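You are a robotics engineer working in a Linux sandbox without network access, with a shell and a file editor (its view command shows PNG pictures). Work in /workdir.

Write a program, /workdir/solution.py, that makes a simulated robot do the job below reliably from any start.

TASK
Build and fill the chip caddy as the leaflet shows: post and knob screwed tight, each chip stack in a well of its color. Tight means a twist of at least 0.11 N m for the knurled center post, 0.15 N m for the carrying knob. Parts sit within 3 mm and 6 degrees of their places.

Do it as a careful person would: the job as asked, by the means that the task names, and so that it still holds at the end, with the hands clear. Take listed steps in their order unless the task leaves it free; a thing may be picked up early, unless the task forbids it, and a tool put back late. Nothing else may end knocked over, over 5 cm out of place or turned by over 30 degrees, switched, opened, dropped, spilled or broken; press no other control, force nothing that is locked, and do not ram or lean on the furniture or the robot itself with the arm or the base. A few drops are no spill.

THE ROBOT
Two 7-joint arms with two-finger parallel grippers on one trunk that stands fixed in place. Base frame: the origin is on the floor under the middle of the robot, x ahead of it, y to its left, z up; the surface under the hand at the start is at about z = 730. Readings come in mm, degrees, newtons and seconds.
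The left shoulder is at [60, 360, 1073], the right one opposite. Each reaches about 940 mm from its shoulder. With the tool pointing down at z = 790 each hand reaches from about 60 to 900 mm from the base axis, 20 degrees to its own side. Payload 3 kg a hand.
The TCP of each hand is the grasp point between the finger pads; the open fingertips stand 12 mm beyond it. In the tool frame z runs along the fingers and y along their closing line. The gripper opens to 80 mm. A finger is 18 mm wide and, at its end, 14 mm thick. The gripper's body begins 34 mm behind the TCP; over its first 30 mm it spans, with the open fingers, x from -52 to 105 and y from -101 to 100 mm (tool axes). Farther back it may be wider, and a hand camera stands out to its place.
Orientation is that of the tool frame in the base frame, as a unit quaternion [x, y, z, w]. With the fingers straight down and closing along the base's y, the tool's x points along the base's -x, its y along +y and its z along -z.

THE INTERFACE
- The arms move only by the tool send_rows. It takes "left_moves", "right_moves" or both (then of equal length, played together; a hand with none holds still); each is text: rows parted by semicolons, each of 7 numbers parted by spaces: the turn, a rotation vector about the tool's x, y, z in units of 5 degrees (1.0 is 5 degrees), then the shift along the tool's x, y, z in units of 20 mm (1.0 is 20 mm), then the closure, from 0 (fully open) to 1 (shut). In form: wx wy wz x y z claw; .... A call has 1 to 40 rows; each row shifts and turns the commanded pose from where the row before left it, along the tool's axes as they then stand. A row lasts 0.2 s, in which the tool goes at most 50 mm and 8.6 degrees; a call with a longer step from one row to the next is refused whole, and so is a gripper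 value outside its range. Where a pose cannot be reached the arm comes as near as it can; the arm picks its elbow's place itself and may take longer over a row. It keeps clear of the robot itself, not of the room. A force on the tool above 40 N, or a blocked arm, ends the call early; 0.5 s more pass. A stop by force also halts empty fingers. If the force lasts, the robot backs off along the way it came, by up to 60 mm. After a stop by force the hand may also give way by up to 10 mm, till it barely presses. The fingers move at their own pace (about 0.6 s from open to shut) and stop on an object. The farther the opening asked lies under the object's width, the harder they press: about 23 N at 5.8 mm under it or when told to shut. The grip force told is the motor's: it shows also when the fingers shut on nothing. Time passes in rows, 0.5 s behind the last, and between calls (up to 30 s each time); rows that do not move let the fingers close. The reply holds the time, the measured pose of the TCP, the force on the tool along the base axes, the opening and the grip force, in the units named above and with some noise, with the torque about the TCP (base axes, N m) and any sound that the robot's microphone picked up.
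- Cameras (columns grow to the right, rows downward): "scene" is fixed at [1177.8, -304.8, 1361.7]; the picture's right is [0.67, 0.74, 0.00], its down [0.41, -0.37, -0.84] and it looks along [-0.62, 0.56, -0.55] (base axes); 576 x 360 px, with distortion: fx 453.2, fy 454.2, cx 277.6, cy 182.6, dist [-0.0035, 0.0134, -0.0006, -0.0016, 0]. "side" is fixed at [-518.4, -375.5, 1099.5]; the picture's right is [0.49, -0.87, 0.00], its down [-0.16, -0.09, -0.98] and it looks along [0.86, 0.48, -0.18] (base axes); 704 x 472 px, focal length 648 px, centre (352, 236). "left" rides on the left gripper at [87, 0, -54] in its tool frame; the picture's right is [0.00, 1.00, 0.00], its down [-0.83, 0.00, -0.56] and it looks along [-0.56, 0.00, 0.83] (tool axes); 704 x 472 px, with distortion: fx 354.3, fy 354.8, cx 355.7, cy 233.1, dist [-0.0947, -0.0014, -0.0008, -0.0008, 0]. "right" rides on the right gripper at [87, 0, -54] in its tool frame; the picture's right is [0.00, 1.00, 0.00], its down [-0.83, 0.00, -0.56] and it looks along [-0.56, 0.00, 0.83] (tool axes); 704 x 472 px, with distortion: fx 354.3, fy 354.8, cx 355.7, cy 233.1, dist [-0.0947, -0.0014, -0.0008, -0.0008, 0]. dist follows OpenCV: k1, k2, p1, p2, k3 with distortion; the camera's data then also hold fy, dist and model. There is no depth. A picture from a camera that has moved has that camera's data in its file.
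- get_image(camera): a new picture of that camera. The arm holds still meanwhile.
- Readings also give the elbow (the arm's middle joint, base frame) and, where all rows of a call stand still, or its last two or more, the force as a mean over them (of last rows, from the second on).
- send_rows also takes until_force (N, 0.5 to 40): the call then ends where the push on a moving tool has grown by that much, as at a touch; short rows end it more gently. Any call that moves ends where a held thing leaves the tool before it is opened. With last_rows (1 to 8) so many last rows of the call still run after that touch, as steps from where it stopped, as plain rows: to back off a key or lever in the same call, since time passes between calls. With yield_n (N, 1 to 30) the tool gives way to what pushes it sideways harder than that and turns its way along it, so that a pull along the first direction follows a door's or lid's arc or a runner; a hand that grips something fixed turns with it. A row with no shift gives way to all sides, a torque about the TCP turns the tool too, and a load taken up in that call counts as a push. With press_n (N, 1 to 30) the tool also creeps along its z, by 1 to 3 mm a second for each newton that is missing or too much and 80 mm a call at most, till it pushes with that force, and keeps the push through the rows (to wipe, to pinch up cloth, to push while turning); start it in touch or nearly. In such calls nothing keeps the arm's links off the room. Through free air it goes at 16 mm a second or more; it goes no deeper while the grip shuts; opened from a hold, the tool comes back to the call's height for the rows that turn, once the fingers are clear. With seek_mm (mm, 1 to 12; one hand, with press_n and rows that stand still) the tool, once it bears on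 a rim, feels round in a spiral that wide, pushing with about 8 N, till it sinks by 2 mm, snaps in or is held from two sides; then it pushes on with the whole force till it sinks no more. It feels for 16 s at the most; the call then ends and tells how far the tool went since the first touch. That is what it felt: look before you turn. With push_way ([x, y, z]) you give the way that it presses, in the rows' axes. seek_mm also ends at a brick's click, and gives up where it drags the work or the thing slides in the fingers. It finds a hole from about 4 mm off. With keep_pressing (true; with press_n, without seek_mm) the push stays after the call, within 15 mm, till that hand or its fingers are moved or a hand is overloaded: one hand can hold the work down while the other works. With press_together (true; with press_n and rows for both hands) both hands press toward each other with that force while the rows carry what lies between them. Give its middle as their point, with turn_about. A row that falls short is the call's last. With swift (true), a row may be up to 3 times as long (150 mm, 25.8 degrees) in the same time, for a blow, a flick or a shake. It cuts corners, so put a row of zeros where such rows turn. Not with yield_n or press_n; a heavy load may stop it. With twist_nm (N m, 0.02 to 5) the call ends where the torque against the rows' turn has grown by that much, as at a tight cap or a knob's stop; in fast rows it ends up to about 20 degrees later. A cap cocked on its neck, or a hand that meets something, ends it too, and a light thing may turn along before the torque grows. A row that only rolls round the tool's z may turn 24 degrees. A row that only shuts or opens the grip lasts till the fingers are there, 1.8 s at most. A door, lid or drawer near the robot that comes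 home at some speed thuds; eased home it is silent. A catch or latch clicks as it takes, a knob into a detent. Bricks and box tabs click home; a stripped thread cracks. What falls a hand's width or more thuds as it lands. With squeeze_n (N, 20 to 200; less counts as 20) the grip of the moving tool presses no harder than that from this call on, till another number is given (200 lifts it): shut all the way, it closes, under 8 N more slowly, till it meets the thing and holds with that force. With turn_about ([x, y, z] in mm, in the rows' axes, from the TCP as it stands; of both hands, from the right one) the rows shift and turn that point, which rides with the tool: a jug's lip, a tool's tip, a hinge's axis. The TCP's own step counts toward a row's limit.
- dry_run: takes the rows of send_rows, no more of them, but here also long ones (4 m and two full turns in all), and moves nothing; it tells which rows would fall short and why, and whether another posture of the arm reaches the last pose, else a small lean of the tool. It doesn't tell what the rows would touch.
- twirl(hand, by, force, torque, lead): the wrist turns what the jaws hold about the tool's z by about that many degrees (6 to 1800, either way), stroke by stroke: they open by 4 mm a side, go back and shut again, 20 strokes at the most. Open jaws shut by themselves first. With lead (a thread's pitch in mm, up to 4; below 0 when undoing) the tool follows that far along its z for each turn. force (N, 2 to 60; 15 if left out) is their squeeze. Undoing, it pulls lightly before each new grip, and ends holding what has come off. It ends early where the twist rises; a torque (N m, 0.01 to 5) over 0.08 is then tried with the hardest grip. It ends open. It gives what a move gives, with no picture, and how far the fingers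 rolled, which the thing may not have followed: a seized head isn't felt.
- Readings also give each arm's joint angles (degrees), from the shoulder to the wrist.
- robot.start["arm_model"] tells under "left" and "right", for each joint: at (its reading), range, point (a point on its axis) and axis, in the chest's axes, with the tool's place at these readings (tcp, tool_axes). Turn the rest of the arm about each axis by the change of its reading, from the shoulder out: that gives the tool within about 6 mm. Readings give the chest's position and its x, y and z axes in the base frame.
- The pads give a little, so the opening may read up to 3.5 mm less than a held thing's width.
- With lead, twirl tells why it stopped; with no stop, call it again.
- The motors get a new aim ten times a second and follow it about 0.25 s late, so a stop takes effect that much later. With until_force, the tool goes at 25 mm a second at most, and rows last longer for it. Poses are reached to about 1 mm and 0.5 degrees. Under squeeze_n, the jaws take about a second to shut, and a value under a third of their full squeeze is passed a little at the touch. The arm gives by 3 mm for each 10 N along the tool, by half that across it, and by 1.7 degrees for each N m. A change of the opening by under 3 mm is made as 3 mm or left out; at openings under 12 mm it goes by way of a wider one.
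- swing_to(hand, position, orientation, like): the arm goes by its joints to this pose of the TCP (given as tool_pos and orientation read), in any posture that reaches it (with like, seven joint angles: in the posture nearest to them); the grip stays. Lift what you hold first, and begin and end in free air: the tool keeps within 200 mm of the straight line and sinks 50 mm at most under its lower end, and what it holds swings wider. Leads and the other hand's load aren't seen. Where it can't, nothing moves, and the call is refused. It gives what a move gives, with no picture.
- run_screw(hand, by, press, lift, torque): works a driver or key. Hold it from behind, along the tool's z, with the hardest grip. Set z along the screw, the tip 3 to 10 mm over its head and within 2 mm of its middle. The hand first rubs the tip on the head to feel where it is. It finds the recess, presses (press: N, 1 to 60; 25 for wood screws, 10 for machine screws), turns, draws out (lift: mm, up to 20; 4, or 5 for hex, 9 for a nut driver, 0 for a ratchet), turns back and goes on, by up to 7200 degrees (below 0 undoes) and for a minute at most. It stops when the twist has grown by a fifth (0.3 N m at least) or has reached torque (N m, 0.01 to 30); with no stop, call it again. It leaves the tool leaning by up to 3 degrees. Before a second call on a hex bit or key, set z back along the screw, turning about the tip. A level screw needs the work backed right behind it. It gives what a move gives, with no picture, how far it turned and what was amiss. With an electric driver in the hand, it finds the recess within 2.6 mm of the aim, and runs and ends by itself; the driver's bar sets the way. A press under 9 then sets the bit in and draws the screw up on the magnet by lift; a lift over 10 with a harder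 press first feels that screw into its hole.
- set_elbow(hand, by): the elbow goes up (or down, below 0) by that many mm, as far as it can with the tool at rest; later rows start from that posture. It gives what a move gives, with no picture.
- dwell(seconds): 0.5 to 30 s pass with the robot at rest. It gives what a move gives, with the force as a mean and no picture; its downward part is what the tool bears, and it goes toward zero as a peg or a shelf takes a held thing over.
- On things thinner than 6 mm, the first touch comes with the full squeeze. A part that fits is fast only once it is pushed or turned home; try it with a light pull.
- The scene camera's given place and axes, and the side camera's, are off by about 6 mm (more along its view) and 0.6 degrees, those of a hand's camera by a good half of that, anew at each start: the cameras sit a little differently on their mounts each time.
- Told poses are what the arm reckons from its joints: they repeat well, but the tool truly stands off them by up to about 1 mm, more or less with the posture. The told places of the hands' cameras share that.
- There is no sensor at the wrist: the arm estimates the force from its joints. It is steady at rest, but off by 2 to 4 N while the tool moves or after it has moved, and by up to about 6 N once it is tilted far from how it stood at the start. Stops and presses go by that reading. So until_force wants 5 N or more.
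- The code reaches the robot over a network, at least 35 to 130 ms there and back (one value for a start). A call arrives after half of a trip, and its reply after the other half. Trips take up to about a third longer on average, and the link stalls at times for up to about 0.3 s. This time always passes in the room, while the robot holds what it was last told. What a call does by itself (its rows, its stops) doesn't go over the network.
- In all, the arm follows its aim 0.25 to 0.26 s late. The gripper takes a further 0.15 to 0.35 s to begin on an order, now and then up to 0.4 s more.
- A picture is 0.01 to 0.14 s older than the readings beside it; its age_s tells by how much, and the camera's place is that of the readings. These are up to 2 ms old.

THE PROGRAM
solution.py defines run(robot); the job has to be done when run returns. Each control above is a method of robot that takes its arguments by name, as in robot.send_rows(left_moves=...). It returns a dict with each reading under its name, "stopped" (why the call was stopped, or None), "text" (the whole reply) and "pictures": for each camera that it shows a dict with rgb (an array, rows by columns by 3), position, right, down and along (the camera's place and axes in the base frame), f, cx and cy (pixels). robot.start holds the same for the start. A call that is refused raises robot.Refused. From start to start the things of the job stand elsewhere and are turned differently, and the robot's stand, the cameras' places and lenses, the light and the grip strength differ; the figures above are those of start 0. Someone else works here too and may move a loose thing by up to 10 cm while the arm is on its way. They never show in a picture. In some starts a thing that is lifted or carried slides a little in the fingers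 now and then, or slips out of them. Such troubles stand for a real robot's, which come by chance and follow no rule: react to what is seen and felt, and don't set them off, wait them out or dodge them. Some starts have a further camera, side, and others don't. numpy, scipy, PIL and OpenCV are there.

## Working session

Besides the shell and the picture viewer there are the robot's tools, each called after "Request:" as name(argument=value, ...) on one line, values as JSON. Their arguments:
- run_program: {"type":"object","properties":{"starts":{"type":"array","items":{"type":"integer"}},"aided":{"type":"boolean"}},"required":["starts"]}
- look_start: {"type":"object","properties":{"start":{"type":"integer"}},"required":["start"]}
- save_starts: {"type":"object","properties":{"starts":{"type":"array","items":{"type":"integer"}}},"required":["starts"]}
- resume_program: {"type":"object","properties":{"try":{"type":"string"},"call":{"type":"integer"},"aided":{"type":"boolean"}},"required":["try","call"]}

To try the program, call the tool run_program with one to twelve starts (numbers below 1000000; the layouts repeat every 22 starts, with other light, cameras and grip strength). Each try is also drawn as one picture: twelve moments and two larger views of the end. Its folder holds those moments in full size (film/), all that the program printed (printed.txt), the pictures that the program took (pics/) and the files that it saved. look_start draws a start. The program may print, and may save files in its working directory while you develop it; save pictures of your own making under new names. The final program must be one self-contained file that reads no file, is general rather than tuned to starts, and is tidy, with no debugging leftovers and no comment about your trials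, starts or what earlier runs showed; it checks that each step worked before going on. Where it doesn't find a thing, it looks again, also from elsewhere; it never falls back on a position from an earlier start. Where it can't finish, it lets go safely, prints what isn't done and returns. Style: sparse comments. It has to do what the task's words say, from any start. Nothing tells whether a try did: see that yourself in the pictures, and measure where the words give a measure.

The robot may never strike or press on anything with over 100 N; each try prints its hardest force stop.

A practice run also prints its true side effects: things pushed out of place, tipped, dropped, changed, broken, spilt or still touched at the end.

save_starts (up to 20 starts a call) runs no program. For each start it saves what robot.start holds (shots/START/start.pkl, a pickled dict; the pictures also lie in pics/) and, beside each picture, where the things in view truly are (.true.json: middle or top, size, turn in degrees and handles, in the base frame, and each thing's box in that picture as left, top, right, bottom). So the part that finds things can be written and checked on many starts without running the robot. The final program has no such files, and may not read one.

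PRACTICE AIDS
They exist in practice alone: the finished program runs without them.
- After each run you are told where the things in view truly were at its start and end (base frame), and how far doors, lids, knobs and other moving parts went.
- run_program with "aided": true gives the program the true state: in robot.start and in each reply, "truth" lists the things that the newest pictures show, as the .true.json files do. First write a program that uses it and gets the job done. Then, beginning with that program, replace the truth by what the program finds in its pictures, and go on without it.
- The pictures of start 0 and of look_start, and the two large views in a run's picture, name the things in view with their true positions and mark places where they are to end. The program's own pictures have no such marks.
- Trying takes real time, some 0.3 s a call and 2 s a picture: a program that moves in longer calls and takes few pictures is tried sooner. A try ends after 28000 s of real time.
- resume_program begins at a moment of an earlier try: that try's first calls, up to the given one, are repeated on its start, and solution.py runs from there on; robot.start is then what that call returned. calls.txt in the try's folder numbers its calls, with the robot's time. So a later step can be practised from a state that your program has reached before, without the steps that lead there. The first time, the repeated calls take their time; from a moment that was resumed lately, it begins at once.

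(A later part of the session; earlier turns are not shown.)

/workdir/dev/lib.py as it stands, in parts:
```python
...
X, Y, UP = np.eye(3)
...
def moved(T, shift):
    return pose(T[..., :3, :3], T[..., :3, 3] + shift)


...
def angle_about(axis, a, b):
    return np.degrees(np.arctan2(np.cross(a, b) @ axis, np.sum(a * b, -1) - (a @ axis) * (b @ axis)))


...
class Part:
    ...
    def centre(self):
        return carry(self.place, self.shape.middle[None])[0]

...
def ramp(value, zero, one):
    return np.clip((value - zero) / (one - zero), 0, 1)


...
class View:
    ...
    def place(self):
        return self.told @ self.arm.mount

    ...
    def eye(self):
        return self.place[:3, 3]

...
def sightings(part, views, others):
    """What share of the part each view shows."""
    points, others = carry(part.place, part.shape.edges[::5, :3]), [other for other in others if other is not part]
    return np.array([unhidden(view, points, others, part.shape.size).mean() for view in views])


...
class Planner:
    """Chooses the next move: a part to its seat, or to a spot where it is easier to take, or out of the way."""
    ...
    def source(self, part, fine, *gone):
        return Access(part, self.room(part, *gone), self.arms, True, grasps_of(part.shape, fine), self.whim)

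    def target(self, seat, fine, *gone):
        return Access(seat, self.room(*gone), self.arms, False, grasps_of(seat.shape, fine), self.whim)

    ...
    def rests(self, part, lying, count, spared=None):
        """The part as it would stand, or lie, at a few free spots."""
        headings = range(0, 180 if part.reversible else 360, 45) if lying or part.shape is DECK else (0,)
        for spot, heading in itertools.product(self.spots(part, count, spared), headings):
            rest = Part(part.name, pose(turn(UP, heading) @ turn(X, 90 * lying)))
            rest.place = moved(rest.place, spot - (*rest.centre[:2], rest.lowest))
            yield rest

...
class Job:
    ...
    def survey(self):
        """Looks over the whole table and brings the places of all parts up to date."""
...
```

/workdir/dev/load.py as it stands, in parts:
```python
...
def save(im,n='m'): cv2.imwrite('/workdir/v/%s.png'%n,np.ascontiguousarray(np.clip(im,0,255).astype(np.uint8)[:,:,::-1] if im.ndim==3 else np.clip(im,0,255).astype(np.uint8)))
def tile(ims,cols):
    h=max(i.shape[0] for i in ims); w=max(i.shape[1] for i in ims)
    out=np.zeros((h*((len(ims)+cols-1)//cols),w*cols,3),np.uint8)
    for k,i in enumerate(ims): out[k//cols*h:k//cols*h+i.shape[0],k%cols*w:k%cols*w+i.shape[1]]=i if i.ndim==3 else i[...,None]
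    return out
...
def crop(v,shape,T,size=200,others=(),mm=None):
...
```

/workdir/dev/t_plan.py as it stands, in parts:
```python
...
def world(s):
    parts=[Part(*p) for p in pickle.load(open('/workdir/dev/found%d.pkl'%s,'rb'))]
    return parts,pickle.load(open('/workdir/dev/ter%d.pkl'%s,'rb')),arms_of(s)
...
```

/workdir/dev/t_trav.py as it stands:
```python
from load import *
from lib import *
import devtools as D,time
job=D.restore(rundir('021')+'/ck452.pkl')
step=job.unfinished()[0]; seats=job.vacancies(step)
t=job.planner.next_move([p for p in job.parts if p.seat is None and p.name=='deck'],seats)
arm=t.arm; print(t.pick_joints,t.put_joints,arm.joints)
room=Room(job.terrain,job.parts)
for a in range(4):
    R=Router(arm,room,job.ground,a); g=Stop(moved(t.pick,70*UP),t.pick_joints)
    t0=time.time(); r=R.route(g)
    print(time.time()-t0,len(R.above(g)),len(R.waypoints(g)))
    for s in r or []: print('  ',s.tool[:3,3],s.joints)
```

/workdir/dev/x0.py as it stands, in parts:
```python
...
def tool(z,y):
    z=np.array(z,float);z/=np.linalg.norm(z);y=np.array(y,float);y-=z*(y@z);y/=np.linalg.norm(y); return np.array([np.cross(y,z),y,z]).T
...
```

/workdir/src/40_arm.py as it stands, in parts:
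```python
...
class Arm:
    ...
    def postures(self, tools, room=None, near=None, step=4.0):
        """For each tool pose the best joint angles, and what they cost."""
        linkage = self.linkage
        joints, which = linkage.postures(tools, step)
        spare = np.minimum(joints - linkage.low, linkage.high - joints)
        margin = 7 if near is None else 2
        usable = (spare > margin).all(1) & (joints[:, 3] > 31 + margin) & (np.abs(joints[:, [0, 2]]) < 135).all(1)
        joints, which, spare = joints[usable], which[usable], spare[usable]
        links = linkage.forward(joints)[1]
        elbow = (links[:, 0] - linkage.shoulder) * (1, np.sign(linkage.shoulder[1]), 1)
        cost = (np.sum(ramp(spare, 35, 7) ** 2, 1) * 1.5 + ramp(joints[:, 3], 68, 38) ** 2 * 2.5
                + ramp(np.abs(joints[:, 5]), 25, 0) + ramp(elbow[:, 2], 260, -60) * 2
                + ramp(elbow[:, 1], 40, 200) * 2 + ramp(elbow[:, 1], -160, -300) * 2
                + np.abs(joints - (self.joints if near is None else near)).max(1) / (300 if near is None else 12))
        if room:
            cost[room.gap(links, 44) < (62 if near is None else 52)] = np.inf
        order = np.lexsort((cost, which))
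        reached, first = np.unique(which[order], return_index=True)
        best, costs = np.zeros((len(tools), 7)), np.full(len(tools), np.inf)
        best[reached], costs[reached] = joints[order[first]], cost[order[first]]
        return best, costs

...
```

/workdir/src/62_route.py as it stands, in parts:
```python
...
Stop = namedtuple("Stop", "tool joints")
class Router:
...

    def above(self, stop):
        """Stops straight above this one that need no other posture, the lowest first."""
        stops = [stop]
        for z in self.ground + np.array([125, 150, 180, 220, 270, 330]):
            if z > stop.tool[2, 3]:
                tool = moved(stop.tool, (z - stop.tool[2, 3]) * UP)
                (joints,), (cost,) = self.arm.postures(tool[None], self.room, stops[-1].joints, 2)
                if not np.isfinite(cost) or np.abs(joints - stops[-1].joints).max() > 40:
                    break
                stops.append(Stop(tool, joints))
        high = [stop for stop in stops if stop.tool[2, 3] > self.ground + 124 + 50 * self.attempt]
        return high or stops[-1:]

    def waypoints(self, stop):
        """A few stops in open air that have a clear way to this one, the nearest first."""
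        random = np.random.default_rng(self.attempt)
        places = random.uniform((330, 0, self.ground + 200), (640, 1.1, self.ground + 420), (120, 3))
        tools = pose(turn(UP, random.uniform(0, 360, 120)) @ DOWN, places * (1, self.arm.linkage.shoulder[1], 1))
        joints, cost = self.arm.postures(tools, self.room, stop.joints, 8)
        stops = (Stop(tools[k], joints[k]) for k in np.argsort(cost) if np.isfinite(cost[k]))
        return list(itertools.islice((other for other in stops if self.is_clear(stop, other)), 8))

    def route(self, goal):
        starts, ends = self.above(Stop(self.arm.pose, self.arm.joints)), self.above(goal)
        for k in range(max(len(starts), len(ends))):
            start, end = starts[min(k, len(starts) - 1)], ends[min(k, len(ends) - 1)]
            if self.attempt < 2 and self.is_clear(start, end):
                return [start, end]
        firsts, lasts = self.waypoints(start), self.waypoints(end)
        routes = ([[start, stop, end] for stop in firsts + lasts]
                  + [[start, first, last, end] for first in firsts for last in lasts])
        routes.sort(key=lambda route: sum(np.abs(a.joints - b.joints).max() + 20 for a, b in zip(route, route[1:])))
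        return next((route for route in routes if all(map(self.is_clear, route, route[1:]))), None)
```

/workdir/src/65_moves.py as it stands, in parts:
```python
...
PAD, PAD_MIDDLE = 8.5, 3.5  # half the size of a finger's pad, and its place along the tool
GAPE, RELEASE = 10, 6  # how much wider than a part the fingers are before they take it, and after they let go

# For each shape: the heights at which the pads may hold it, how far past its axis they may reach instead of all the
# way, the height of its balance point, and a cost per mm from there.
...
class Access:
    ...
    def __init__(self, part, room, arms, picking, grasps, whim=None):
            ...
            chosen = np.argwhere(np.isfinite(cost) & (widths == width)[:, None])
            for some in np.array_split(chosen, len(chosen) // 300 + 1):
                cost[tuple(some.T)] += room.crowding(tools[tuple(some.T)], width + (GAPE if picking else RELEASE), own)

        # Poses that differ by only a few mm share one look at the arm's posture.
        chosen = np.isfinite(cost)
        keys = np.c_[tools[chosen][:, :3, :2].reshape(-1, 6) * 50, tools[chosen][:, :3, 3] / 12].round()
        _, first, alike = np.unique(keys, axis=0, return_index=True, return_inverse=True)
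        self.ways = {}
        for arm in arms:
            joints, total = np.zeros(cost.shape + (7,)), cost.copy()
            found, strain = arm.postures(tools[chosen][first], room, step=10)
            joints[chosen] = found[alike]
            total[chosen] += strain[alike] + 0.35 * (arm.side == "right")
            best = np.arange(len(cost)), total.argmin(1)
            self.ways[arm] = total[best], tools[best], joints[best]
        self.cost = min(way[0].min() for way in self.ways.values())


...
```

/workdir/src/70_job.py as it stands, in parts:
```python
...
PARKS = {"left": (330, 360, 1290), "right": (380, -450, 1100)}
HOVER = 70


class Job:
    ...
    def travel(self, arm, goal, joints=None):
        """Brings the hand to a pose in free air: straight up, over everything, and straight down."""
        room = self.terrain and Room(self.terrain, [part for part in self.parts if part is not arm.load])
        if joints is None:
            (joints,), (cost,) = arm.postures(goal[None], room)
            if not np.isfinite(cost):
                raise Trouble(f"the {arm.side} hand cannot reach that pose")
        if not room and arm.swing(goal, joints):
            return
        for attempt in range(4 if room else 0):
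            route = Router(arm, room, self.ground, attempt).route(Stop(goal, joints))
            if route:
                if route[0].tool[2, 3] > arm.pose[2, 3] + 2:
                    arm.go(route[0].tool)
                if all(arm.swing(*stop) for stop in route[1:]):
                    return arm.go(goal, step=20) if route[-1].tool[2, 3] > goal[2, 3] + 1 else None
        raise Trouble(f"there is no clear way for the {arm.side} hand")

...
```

```bash
cd /workdir; python3 - <<'E'
p='/workdir/src/62_route.py'; s=open(p).read()
a=s.index("    def above("); b=s.index("    def waypoints(")
s=s[:a]+'''    def above(self, tool, joints):
        """Stops at and straight above a pose that keep near this posture, the lowest first."""
        stops = []
        for z in np.unique(np.maximum(self.ground + np.array([0, 125, 150, 180, 220, 270, 330]), tool[2, 3])):
            raised = moved(tool, (z - tool[2, 3]) * UP)
            (found,), (cost,) = self.arm.postures(raised[None], self.room, joints, 2)
            if not np.isfinite(cost) or np.abs(found - joints).max() > 60:
                break
            joints = found
            stops.append(Stop(raised, joints))
        high = [stop for stop in stops if stop.tool[2, 3] > self.ground + 124 + 50 * self.attempt]
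        return high or stops[-1:] or [Stop(tool, joints)]

'''+s[b:]
s=s.replace('''    def route(self, goal):
        starts, ends = self.above(Stop(self.arm.pose, self.arm.joints)), self.above(goal)''','''    def route(self, goal, joints):
        starts, ends = self.above(self.arm.pose, self.arm.joints), self.above(goal, joints)''')
open(p,'w').write(s)
p='/workdir/src/70_job.py'; s=open(p).read()
s=s.replace(".route(Stop(goal, joints))",".route(goal, joints)").replace("HOVER = 70\n","")
open(p,'w').write(s)
p='/workdir/src/40_arm.py'; s=open(p).read()
s=s.replace('''+ ramp(np.abs(joints[:, 5]), 25, 0) + ramp''','''+ ramp(joints[:, 5], 25, 0) + ramp''')
s=s.replace('''                + np.abs(joints - (self.joints if near is None else near)).max(1) / (300 if near is None else 12))
''','''                + change / (300 if near is None else 12))
''')
s=s.replace('''        cost = (np.sum(ramp(spare''','''        change = np.abs(joints - np.broadcast_to(self.joints if near is None else near, (len(tools), 7))[which]).max(1)
        cost = (np.sum(ramp(spare''')
open(p,'w').write(s)
p='/workdir/src/65_moves.py'; s=open(p).read()
s=s.replace('''            found, strain = arm.postures(tools[chosen][first], room, step=10)
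''','''            found, strain = arm.postures(distinct, room, step=10)
            cramped = np.flatnonzero(np.isfinite(strain) & ((found[:, 3] > 135) | (found[:, 5] < 0)))
            if len(cramped):
                higher, _ = arm.postures(moved(distinct[cramped], (HOVER + 20) * UP), room, found[cramped], 10)
                strain[cramped[np.abs(higher - found[cramped]).max(1) > 50]] = np.inf
''')
s=s.replace("        self.ways = {}\n","        distinct, self.ways = tools[chosen][first], {}\n")
s=s.replace("# how much wider than a part the fingers are before they take it, and after they let go\n","# how much wider than a part the fingers are before they take it, and after they let go\nHOVER = 70  # from how far above a part the hand looks at it\n")
open(p,'w').write(s)
E
python3 dev/build.py; cd dev; sed -i 's/g=Stop(moved(t.pick,70\*UP),t.pick_joints)/g=(moved(t.pick,70*UP),t.pick_joints)/; s/R.route(g)/R.route(*g)/; s/print(time.time()-t0,.*/print(time.time()-t0,t.cost,arm.side)/' t_trav.py; python3 t_trav.py; (python3 t_plan.py 22 23 24 25 26 27 28 29 30 31 32 > /tmp/p1.txt 2>&1 &  python3 t_plan.py 33 34 35 36 37 38 39 40 41 42 43 > /tmp/p2.txt 2>&1; wait); cat /tmp/p1.txt /tmp/p2.txt | grep -v "^    " | cut -c1-150
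```

```text
[ -97.9  -23.5   99.   162.4 -130.9  -12.2   21. ] [ 22.   24.   -7.9 128.7  40.3  26.   81. ] [  8.9  10.3  -2.4 134.4  26.7  33.3  87.1]
0.021287202835083008 5.293168533037737 left
   [580.4 284.3 901.7] [  9.6  10.4  -3.2 134.4  27.   33.5  87. ]
   [296.  357.3 888.5] [ -70.8  -32.4   71.1  160.5 -143.4  -29.1   33. ]
0.02074289321899414 5.293168533037737 left
   [580.4 284.3 911.1] [ 14.6   9.3  -8.4 134.2  27.3  34.9  87. ]
   [296.  357.3 911.1] [ -61.3  -28.    64.7  157.9 -157.7  -30.8   49. ]
0.07237410545349121 5.293168533037737 left
   [ 580.4  284.3 1061.1] [ 42.1  -6.4 -36.8 127.7  12.7  53.6 101. ]
   [ 522.3  199.5 1137.3] [ 49.3 -14.2 -27.7 122.6  -7.   70.2  95. ]
   [296.  357.3 911.1] [ -61.3  -28.    64.7  157.9 -157.7  -30.8   49. ]
0.07097530364990234 5.293168533037737 left
   [ 580.4  284.3 1061.1] [ 42.1  -6.4 -36.8 127.7  12.7  53.6 101. ]
   [ 541.7  324.6 1025.4] [ 44.8 -10.3 -39.8 134.7  -8.2  53.5  87. ]
   [296.  357.3 911.1] [ -61.3  -28.    64.7  157.9 -157.7  -30.8   49. ]
== 22
   post [544.  27. 751.] t90 l c6.5 lean-38 h34 tilts 52/38 -> seat 2s
   green stack [856.  95. 781.] t0 l c6.1 lean-15 h70 tilts 15/15 -> seat 0s
   knob [670.  77. 758.] t89 l c13.2 lean58 h54 tilts 32/58 -> seat 3s
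== 23
   pillar [675. -30. 765.] t0 l c1.5 lean0 h34 tilts 0/0 -> [536.  48. 765.] t0 8s
   pillar [717. -30. 747.] t89 r c6.6 lean115 h34 tilts 24/25 -> [284. -84. 737.] t90 12s
   post [758. -35. 752.] t74 r c5.4 lean-70 h29 tilts 4/20 -> [476. -84. 742.] t90 8s
   post [476. -84. 742.] t90 l c9.7 lean61 h29 tilts 29/61 -> seat 4s
   pillar [284. -84. 737.] t90 r c9.3 lean-51 h37 tilts 39/51 -> seat 7s
   knob [836. -39. 752.] t70 r c5.6 lean-100 h51 tilts 30/10 -> [344.  24. 758.] t90 4s
== 24
   FAIL there is no way to bring the pillar to its place [array([ 698., -114.,  738.])]
   green stack [853.  16. 781.] t0 l c6.8 lean30 h76 tilts 30/30 -> seat 3s
== 25
   pillar [713.  26. 765.] t0 l c1.5 lean0 h34 tilts 0/0 -> [272. -96. 756.] t0 3s
   post [749.  24. 751.] t90 l c2.6 lean-90 h26 tilts 0/0 -> [476. -84. 742.] t90 7s
   post [476. -84. 742.] t90 l c9.6 lean61 h29 tilts 29/61 -> seat 6s
   pillar [627. -76. 737.] t90 l c10.1 lean-51 h37 tilts 39/51 -> seat 8s
   pillar [799.  74. 765.] t0 l c12.5 lean45 h37 tilts 45/45 -> seat 6s
   white stack [ 762. -104.  750.] t90 r c7.0 lean61 h42 tilts 30/61 -> [380.  24. 781.] t0 12s
   green stack [846.  63. 781.] t0 l c6.3 lean-15 h76 tilts 15/15 -> seat 0s
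   knob [864. -11. 752.] t69 r c6.7 lean-15 h54 tilts 54/15 -> seat 0s
== 26
   post [671. -97. 742.] t90 l c11.5 lean61 h34 tilts 29/61 -> seat 5s
   white stack [745.  -5. 781.] t0 l c2.0 lean0 h70 tilts 0/0 -> [524.  48. 781.] t0 5s
   knob [831. -62. 751.] t70 r c5.3 lean-100 h54 tilts 31/10 -> [512. -84. 749.] t90 6s
   pillar [862.   0. 756.] t0 r c12.7 lean58 h37 tilts 58/58 -> [692.  48. 765.] t0 5s
   FAIL there is no way to bring the pillar to its place [array([690., -59., 740.])]
   red stack [917. 133. 750.] t90 l c13.1 lean61 h54 tilts 32/61 -> [368.  12. 781.] t0 10s
   knob [512. -84. 749.] t90 r c4.5 lean-58 h54 tilts 32/58 -> [380.  12. 771.] t0 1s
== 27
   pillar [711.  86. 765.] t0 l c1.4 lean15 h34 tilts 15/15 -> [272.  12. 756.] t0 3s
   post [772.  87. 751.] t90 l c3.7 lean115 h18 tilts 25/25 -> [536. 156. 751.] t90 6s
   post [536. 156. 751.] t90 l c7.7 lean61 h29 tilts 29/61 -> seat 4s
   pillar [671.  67. 746.] t90 l c8.7 lean61 h34 tilts 29/61 -> seat 5s
   knob [860. 129. 750.] t92 l c4.8 lean115 h54 tilts 23/25 -> [392. 120. 758.] t90 4s
== 28
   white stack [749.  76. 781.] t0 l c1.5 lean0 h64 tilts 0/0 -> [284. -84. 772.] t0 8s
   post [724.  21. 752.] t90 l c4.6 lean-90 h29 tilts 0/0 -> [476. -84. 742.] t90 7s
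   post [476. -84. 742.] t90 l c9.7 lean61 h29 tilts 29/61 -> seat 8s
   pillar [595. -61. 738.] t89 r c13.1 lean-51 h37 tilts 40/51 -> seat 8s
   pillar [656. -62. 738.] t91 r c14.2 lean61 h34 tilts 30/61 -> seat 6s
   knob [807.  20. 756.] t80 l c4.2 lean115 h54 tilts 35/25 -> [380.  24. 758.] t90 4s
== 29
   post [649.  14. 753.] t87 r c5.1 lean90 h26 tilts 3/0 -> [452. -84. 742.] t90 8s
   post [452. -84. 742.] t90 r c10.8 lean61 h29 tilts 29/61 -> seat 5s
== 30
   pillar [676.  83. 766.] t0 l c1.2 lean0 h34 tilts 0/0 -> [536. 108. 766.] t0 4s
   white stack [756. 128. 782.] t0 l c1.4 lean0 h64 tilts 0/0 -> [428. -24. 773.] t0 3s
   knob [741.  16. 751.] t93 r c8.5 lean-45 h51 tilts 48/45 -> [284. -24. 763.] t0 2s
   post [767.  48. 752.] t92 l c9.7 lean-70 h18 tilts 22/20 -> [788. -24. 743.] t90 6s
   post [788. -24. 743.] t90 l c6.2 lean61 h29 tilts 29/61 -> seat 1s
   white stack [428. -24. 773.] t0 l c1.2 lean0 h64 tilts 0/0 -> [716. 108. 782.] t0 1s
   pillar [519.  -8. 739.] t92 r c14.0 lean61 h34 tilts 31/61 -> [488. -36. 757.] t0 6s
== 31
   post [610.  53. 751.] t90 l c7.3 lean115 h26 tilts 25/25 -> [284. -36. 742.] t90 8s
   post [284. -36. 742.] t90 l c7.6 lean61 h29 tilts 29/61 -> seat 5s
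   pillar [615. -10. 737.] t91 r c14.4 lean61 h34 tilts 30/61 -> seat 6s
   blue stack [918. 364. 750.] t90 l c6.7 lean-58 h64 tilts 32/58 -> [380.  72. 780.] t0 2s
== 32
   post [753.   5. 773.] t0 r c7.2 lean-30 h29 tilts 30/30 -> seat 1s
   pillar [638. -61. 737.] t89 r c14.1 lean61 h34 tilts 30/61 -> seat 6s
   knob [814. -52. 751.] t69 r c4.6 lean-90 h54 tilts 22/0 -> [380.  24. 757.] t90 4s
== 33
   post [756. -36. 743.] t88 r c7.5 lean115 h18 tilts 27/25 -> [428. -84. 742.] t90 9s
   post [428. -84. 742.] t90 l c9.0 lean61 h29 tilts 29/61 -> seat 7s
   pillar [651. -60. 737.] t91 r c14.0 lean61 h34 tilts 30/61 -> seat 7s
   blue stack [925. 312. 750.] t90 l c9.0 lean61 h76 tilts 29/61 -> [380.  24. 780.] t0 11s
   FAIL there is no way to bring the knob to its place [array([857., -45., 751.])]
== 34
   post [570. -92. 742.] t90 l c9.2 lean61 h29 tilts 29/61 -> seat 2s
   pillar [622. -68. 737.] t89 r c9.2 lean-51 h37 tilts 40/51 -> seat 9s
   pillar [506. -61. 738.] t88 l c10.0 lean61 h25 tilts 27/61 -> seat 5s
   pillar [773. -61. 738.] t91 r c14.4 lean61 h34 tilts 30/61 -> [608. -12. 765.] t0 7s
   knob [736.   9. 756.] t80 l c6.7 lean61 h51 tilts 20/61 -> seat 1s
== 35
   white stack [751.  77. 781.] t0 l c1.7 lean0 h64 tilts 0/0 -> [428. -84. 772.] t0 3s
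   post [742. -24. 752.] t90 l c5.2 lean80 h26 tilts 10/10 -> [716.  60. 751.] t90 6s
   post [716.  60. 751.] t90 l c10.5 lean61 h29 tilts 29/61 -> seat 5s
   pillar [592.  46. 746.] t90 r c9.4 lean61 h34 tilts 29/61 -> seat 4s
   knob [805.  -4. 756.] t80 r c6.7 lean45 h51 tilts 35/45 -> seat 0s
== 36
   pillar [583. -44. 756.] t0 l c1.3 lean0 h34 tilts 0/0 -> [512.  84. 765.] t0 8s
   post [635. -39. 751.] t90 r c6.9 lean100 h18 tilts 10/10 -> [428. -84. 742.] t90 8s
   post [428. -84. 742.] t90 l c9.5 lean61 h29 tilts 29/61 -> seat 5s
   green stack [745.   7. 781.] t0 l c1.9 lean0 h70 tilts 0/0 -> [524.  60. 781.] t0 7s
   pillar [843. -21. 765.] t0 l c7.9 lean30 h34 tilts 30/30 -> seat 1s
   white stack [915. 223. 763.] t71 l c4.2 lean-80 h54 tilts 29/10 -> [404.  24. 759.] t90 10s
   white stack [404.  24. 759.] t90 l c3.5 lean-45 h54 tilts 45/45 -> [332.  24. 781.] t0 2s
   blue stack [809. 361. 774.] t45 l c6.6 lean-58 h70 tilts 13/58 -> [332.  24. 781.] t0 2s
   knob [522. -44. 749.] t91 l c7.7 lean61 h54 tilts 30/61 -> seat 0s
== 37
   post [563.  22. 751.] t89 l c10.8 lean61 h29 tilts 28/61 -> seat 8s
   pillar [536. -64. 737.] t91 r c13.0 lean-51 h37 tilts 40/51 -> seat 8s
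   deck [279. 385. 741.] t91 l c12.8 lean51 h75 tilts 38/51 -> seat 4s
   green stack [ 691. -107.  750.] t90 r c9.3 lean-58 h70 tilts 32/58 -> seat 12s
   blue stack [857. 383. 751.] t89 l c10.7 lean-61 h76 tilts 31/61 -> [380.  24. 781.] t0 10s
== 38
   FAIL there is no way to bring the post to its place [array([628.,  59., 743.])]
   pillar [746.  38. 737.] t90 r c10.5 lean-51 h37 tilts 39/51 -> seat 6s
   knob [612. 115. 758.] t88 l c7.4 lean115 h51 tilts 28/25 -> [380. 132. 758.] t90 4s
== 39
   pillar [504.  86. 764.] t0 l c0.7 lean15 h34 tilts 15/15 -> [284. -36. 755.] t0 10s
   post [613.  62. 751.] t90 l c6.0 lean100 h18 tilts 10/10 -> [452. -24. 742.] t90 8s
   post [452. -24. 742.] t90 l c6.5 lean58 h26 tilts 32/58 -> seat 0s
   pillar [688. -15. 737.] t91 l c9.8 lean-51 h37 tilts 40/51 -> seat 7s
   deck [308. 402. 745.] t85 l c8.2 lean45 h58 tilts 41/45 -> [380.  84. 783.] t0 1s
   blue stack [928. 376. 750.] t90 l c6.4 lean-58 h64 tilts 32/58 -> [380.  72. 780.] t0 2s
== 40
   post [596. -88. 751.] t92 r c13.0 lean61 h34 tilts 32/61 -> seat 7s
   pillar [ 525. -110.  738.] t92 r c12.9 lean-51 h37 tilts 41/51 -> seat 6s
   blue stack [731. -63. 781.] t0 r c2.0 lean0 h64 tilts 0/0 -> [ 476. -132.  772.] t0 8s
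   pillar [ 807. -111.  738.] t89 r c10.7 lean80 h30 tilts 11/10 -> [ 272. -144.  737.] t90 4s
   pillar [ 272. -144.  737.] t90 l c18.1 lean-45 h37 tilts 45/45 -> seat 5s
   deck [315. 289. 782.] t17 l c4.6 lean45 h68 tilts 28/45 -> [356. -12. 784.] t0 2s
   green stack [ 675. -149.  751.] t89 r c13.9 lean-55 h76 tilts 36/55 -> seat 12s
   green stack [ 676. -149.  751.] t89 r c6.2 lean58 h42 tilts 32/58 -> [356. -24. 781.] t0 12s
   knob [578. -22. 760.] t93 l c2.8 lean115 h51 tilts 23/25 -> [356. -24. 758.] t90 4s
== 41
   white stack [751.  77. 781.] t0 l c1.4 lean0 h64 tilts 0/0 -> [284. -84. 772.] t0 3s
   post [701.  26. 752.] t89 r c7.4 lean61 h29 tilts 28/61 -> seat 3s
   white stack [843. 251. 781.] t0 l c2.5 lean15 h70 tilts 15/15 -> [428. -84. 772.] t0 8s
   red stack [825. 149. 781.] t0 l c2.5 lean-15 h54 tilts 15/15 -> [536.  60. 781.] t0 7s
   FAIL there is no way to bring the pillar to its place [array([699., -67., 738.])]
   deck [319. 348. 746.] t86 r c9.5 lean45 h58 tilts 42/45 -> [344.  36. 784.] t0 1s
   blue stack [ 636. -102.  751.] t90 r c9.2 lean-55 h76 tilts 35/55 -> seat 11s
== 42
   pillar [653.  79. 766.] t0 l c1.2 lean0 h34 tilts 0/0 -> [548. 144. 766.] t0 3s
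   knob [823. 102. 772.] t0 l c4.5 lean30 h54 tilts 30/30 -> [440.  24. 763.] t0 2s
   post [739. 112. 752.] t90 l c5.4 lean-61 h23 tilts 29/29 -> [572.  24. 743.] t90 6s
   post [572.  24. 743.] t90 l c10.3 lean61 h29 tilts 29/61 -> seat 7s
== 43
   FAIL there is no way to bring the post to its place [array([506., -58., 742.])]
   pillar [597. -22. 746.] t91 l c12.2 lean61 h30 tilts 28/61 -> seat 6s
   white stack [ 790. -106.  750.] t90 r c12.4 lean61 h76 tilts 29/61 -> seat 12s
   green stack [849.  81. 781.] t0 l c6.0 lean-15 h76 tilts 15/15 -> seat 0s
   blue stack [931. 308. 750.] t90 l c12.8 lean61 h76 tilts 29/61 -> seat 11s
   knob [875.   0. 751.] t70 r c6.8 lean-30 h51 tilts 40/30 -> seat 0s
```

```bash
cd /workdir; cat dev/t_why.py; cat > dev/t_case.py <<'E'
from t_plan import *
ims=[]
for a in sys.argv[1:]:
    s,x,y=map(int,a.split(',')); parts,ter,arms=world(s)
    p=min(parts,key=lambda p:np.hypot(*(p.centre[:2]-(x,y))))
    vs,_,_=survey(s)
    w=sightings(p,vs,parts)/[np.linalg.norm(v.eye-p.centre) for v in vs]; v=vs[int(np.argmax(w))]
    ims.append(crop(v,p.shape,p.place,400,[(o.shape,o.place) for o in parts if o is not p and np.linalg.norm(o.centre-p.centre)<120],mm=90))
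    print(s,p.name,p.centre,'axis',p.place[:3,2],'low',p.lowest,'ground',ter.level.min())
save(tile(ims,3))
E
cd dev; python3 t_case.py 24,698,-114 26,690,-59 41,699,-67 33,857,-45 38,628,59 43,506,-58
```

```text
from t_plan import *
def world(s):
    parts=[Part(*p) for p in pickle.load(open('/workdir/dev/found%d.pkl'%s,'rb'))]
    return parts,pickle.load(open('/workdir/dev/ter%d.pkl'%s,'rb')),arms_of(s)
def topview(parts,ter,c,half=130,s=3):
    room=Room(ter,parts); h=ter.fixed.copy()
    for p in parts: ter.stamp(h,p.body)
    im=heat(h,720,860); im=(im*(1-0.6*(ter.litter*(h<745))[...,None])).astype(np.uint8)
    i,j=ter.cells(np.array(c,float)); k=half//2
    return cv2.resize(im[i-k:i+k,j-k:j+k][::-1,::-1],None,fx=s,fy=s,interpolation=cv2.INTER_NEAREST)
if __name__=='__main__':
  ims=[]
  for s,c in ((36,(843,-21)),(41,(701,26)),(41,(835,196)),(37,(857,383))):
    parts,ter,arms=world(s); p=min(parts,key=lambda p:np.linalg.norm(p.centre[:2]-c))
    ims.append(topview(parts,ter,c))
    for label,others in(('all',[q for q in parts if q is not p]),('alone',[])):
        a=Access(p,Room(ter,others),arms,True); print(s,p.name,label,[round(float(w[0].min()),1) for w in a.ways.values()])
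    for q in parts:
        if q is not p and np.linalg.norm(q.centre-p.centre)<140:
            a=Access(p,Room(ter,[r for r in parts if r not in(p,q)]),arms,True); c=[round(float(w[0].min()),1) for w in a.ways.values()]
            if min(c)<99: print('    without',q.name,q.centre.round(),c)
  save(tile(ims,4))
24 pillar [ 697.68 -113.71  737.74] axis [0.21 0.98 0.02] low 730.7078049205343 ground 730.7078
26 pillar [689.89 -58.66 739.51] axis [ 0.76 -0.63 -0.15] low 730.1829021311663 ground 730.1829
41 pillar [698.87 -66.56 737.68] axis [-0.22 -0.98 -0.01] low 730.826875821927 ground 730.8269
33 knob [857.17 -45.03 751.35] axis [-0.29  0.89  0.36] low 729.9618396406162 ground 729.96185
38 post [627.94  58.66 742.89] axis [-0.03  1.    0.04] low 729.9180783768318 ground 729.9181
43 post [506.02 -58.33 741.9 ] axis [-1.    0.06 -0.  ] low 730.1986487749922 ground 730.19867
```

View /workdir/v/m.png

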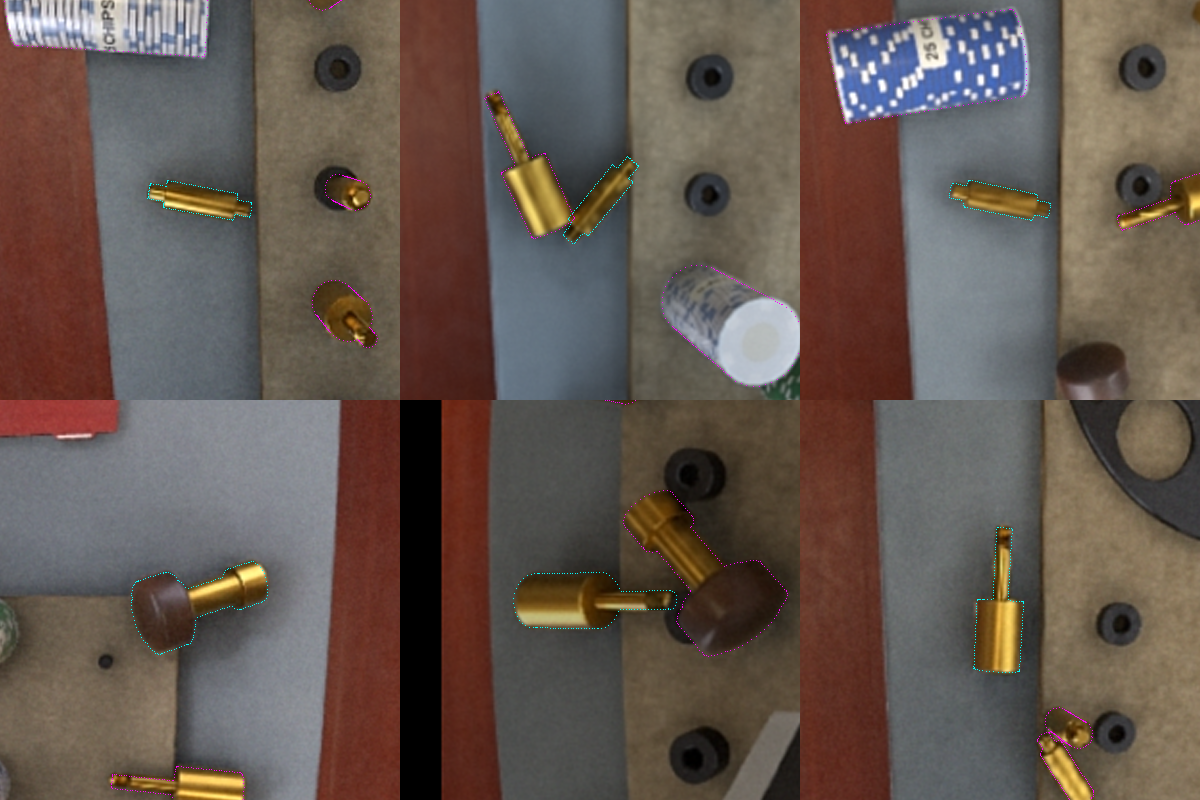

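```bash
cd /workdir; cat > dev/t_case2.py <<'E'
from t_plan import *
for a in sys.argv[1:]:
    s,x,y=map(int,a.split(',')); parts,ter,arms=world(s); parts[0].seat=np.eye(4)
    p=min(parts,key=lambda p:np.hypot(*(p.centre[:2]-(x,y))))
    P=Planner(ter,parts,arms,0); src=P.source(p,True); G=src.grasps
    print('==',s,p.name,len(G.poses),'grasps; base',parts[0].centre)
    lean=np.array([angle_about(Y,-UP,g[:3,2]) for g in G.poses]).round().astype(int)
    def show(l,acc):
        for arm,(c,_,_) in acc.ways.items():
            c=c+G.costs*(l=='src'); print('  ',l,arm.side[0],' '.join('%d:%.0f'%(k,c[lean==k].min()) for k in np.unique(lean) if np.isfinite(c[lean==k].min())))
    show('src',src)
    for r in P.rests(p,False,3): print('   stand',r.centre); show('   ',P.target(r,True,p))
    print('   lying',[r.centre.round() for r in P.rests(p,True,2)][::4])
E
cd dev; python3 t_case2.py 24,698,-114 26,690,-59 41,699,-67 33,857,-45 38,628,59 43,506,-58 | cut -c1-170
```

```text
== 24 pillar 220 grasps; base [588.01 155.53 756.21]
   src l 
   src r 90:6
   stand [ 476.   -132.    756.21]
       l -45:7 -38:2 -30:2 -20:1 -10:1 0:1 10:1 20:1 30:1 38:2 45:2 51:2 55:3 58:3 61:3
       r -45:5 -38:2 -30:1 -20:1 -10:1 0:1 10:1 20:1 30:1 38:1 45:2 51:2 55:2 58:3 61:3
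   stand [ 920.   -120.    756.21]
       l 
       r 
   stand [ 272.   -144.    756.21]
       l -45:4 -38:2 -30:1 -20:1 -10:1 0:1 10:1 20:1 30:1 38:1 45:2 51:2 55:2 58:3 61:3
       r -45:4 -38:2 -30:2 -20:2 -10:2 0:3 10:1 20:1 30:1 38:1 45:2 51:2 55:2 58:2 61:3
   lying [array([ 476., -132.,  737.]), array([ 920., -120.,  737.])]
== 26 pillar 220 grasps; base [582.2  196.7  755.68]
   src l 
   src r 
   stand [476.   -84.   755.68]
       l -45:7 -38:3 -30:2 -20:1 -10:1 0:1 10:1 20:1 30:1 38:1 45:2 51:2 55:3 58:3 61:3
       r -45:5 -38:2 -30:2 -20:1 -10:1 0:1 10:1 20:1 30:1 38:1 45:2 51:2 55:2 58:3 61:3
   stand [524.    48.   764.68]
       l -45:6 -38:2 -30:2 -20:1 -10:1 0:0 10:0 20:1 30:1 38:1 45:2 51:2 55:2 58:3 61:4
       r -45:4 -38:3 -30:2 -20:1 -10:1 0:1 10:1 20:1 30:1 38:2 45:2 51:2 55:3 58:3 61:5
   stand [656.    36.   764.68]
       l -38:4 -30:2 -20:1 -10:1 0:1 10:1 20:2 30:2 38:2 45:4
       r -38:6 -30:3 -20:1 -10:1 0:1 10:2 20:2 30:2 38:4 45:5
   lying [array([476., -84., 737.]), array([524.,  48., 746.])]
== 41 pillar 220 grasps; base [588.36 204.88 756.33]
   src l -100:7 -90:7 -80:7 80:7 90:7 100:6 115:7
   src r -100:9 -90:6 -80:6 80:9 90:6 100:5 115:7
   stand [476.   -84.   756.33]
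       l -45:4 -38:2 -30:1 -20:1 -10:1 0:1 10:1 20:1 30:1 38:1 45:2 51:2 55:3 58:3 61:3
       r -45:4 -38:2 -30:1 -20:1 -10:1 0:1 10:1 20:1 30:1 38:1 45:2 51:2 55:2 58:3 61:3
   stand [272.   -96.   756.33]
       l -45:4 -38:2 -30:1 -20:1 -10:1 0:0 10:0 20:1 30:1 38:1 45:1 51:2 55:2 58:2 61:3
       r -45:4 -38:2 -30:1 -20:1 -10:1 0:1 10:1 20:1 30:1 38:1 45:2 51:2 55:2 58:2 61:3
   stand [536.    48.   765.33]
       l -38:2 -30:2 -20:1 -10:1 0:0 10:0 20:1 30:1 38:1 45:2 51:2 55:2 58:3 61:4
       r -38:3 -30:2 -20:1 -10:1 0:1 10:1 20:1 30:2 38:2 45:2 51:2 55:3 58:3 61:5
   lying [array([476., -84., 738.]), array([272., -96., 738.])]
== 33 knob 98 grasps; base [587.7  204.25 755.46]
   src l 
   src r 
   stand [500.   -84.   761.96]
       l -55:7 -51:5 -45:2 -38:2 -30:2 -20:1 -10:1 0:1 10:1 20:1 30:1 38:1 45:2 51:2 55:2 58:3 61:3
       r -55:5 -51:4 -45:2 -38:2 -30:1 -20:1 -10:1 0:1 10:1 20:1 30:1 38:1 45:2 51:2 55:2 58:3 61:3
   stand [932.   -60.   761.96]
       l 
       r 
   stand [428.   -84.   761.96]
       l -55:5 -51:3 -45:2 -38:1 -30:1 -20:1 -10:1 0:0 10:1 20:1 30:1 38:1 45:2 51:2 55:2 58:2 61:3
       r -55:5 -51:3 -45:2 -38:2 -30:1 -20:1 -10:1 0:1 10:0 20:1 30:1 38:1 45:2 51:2 55:2 58:2 61:3
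   lying [array([500., -84., 749.]), array([500., -84., 749.]), array([932., -60., 749.]), array([932., -60., 749.])]
== 38 post 345 grasps; base [587.53 303.78 755.42]
   src l -115:10 -100:11 100:8 115:6 135:8
   src r -115:6 -100:9 100:9 115:6 135:7
   stand [476.    24.   764.42]
       l -38:2 -30:2 -20:1 -10:1 0:0 10:0 20:1 30:1 38:1 45:2 51:2 55:2 58:3 61:3
       r -38:2 -30:2 -20:1 -10:1 0:1 10:1 20:1 30:1 38:2 45:2 51:2 55:3 58:3 61:4
   stand [908.    60.   764.42]
       l 
       r 
   stand [980.    36.   764.42]
       l 
       r 
   lying [array([476.,  24., 742.]), array([476.,  24., 742.]), array([908.,  60., 742.]), array([908.,  60., 742.])]
== 43 post 345 grasps; base [588.53 205.04 755.7 ]
   src l 
   src r 
   stand [452.  -84.  764.7]
       l -38:2 -30:1 -20:1 -10:1 0:1 10:1 20:1 30:1 38:1 45:2 51:2 55:3 58:3 61:3
       r -38:2 -30:1 -20:1 -10:1 0:1 10:1 20:1 30:1 38:1 45:2 51:2 55:2 58:3 61:3
   stand [524.   60.  773.7]
       l -45:9 -38:2 -30:1 -20:1 -10:1 0:0 10:0 20:1 30:1 38:1 45:2 51:2 55:3 58:4 61:4
       r -45:8 -38:2 -30:2 -20:1 -10:1 0:1 10:1 20:1 30:1 38:2 45:2 51:2 55:3 58:5 61:5
   stand [764.   48.  773.7]
       l -38:5 -30:2 -20:2 -10:2 0:2 10:2 20:2 30:2 38:4
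       r -38:5 -30:3 -20:2 -10:3 10:4 20:3 30:3 38:6
   lying [array([452., -84., 742.]), array([452., -84., 742.]), array([524.,  60., 751.]), array([524.,  60., 751.])]
```

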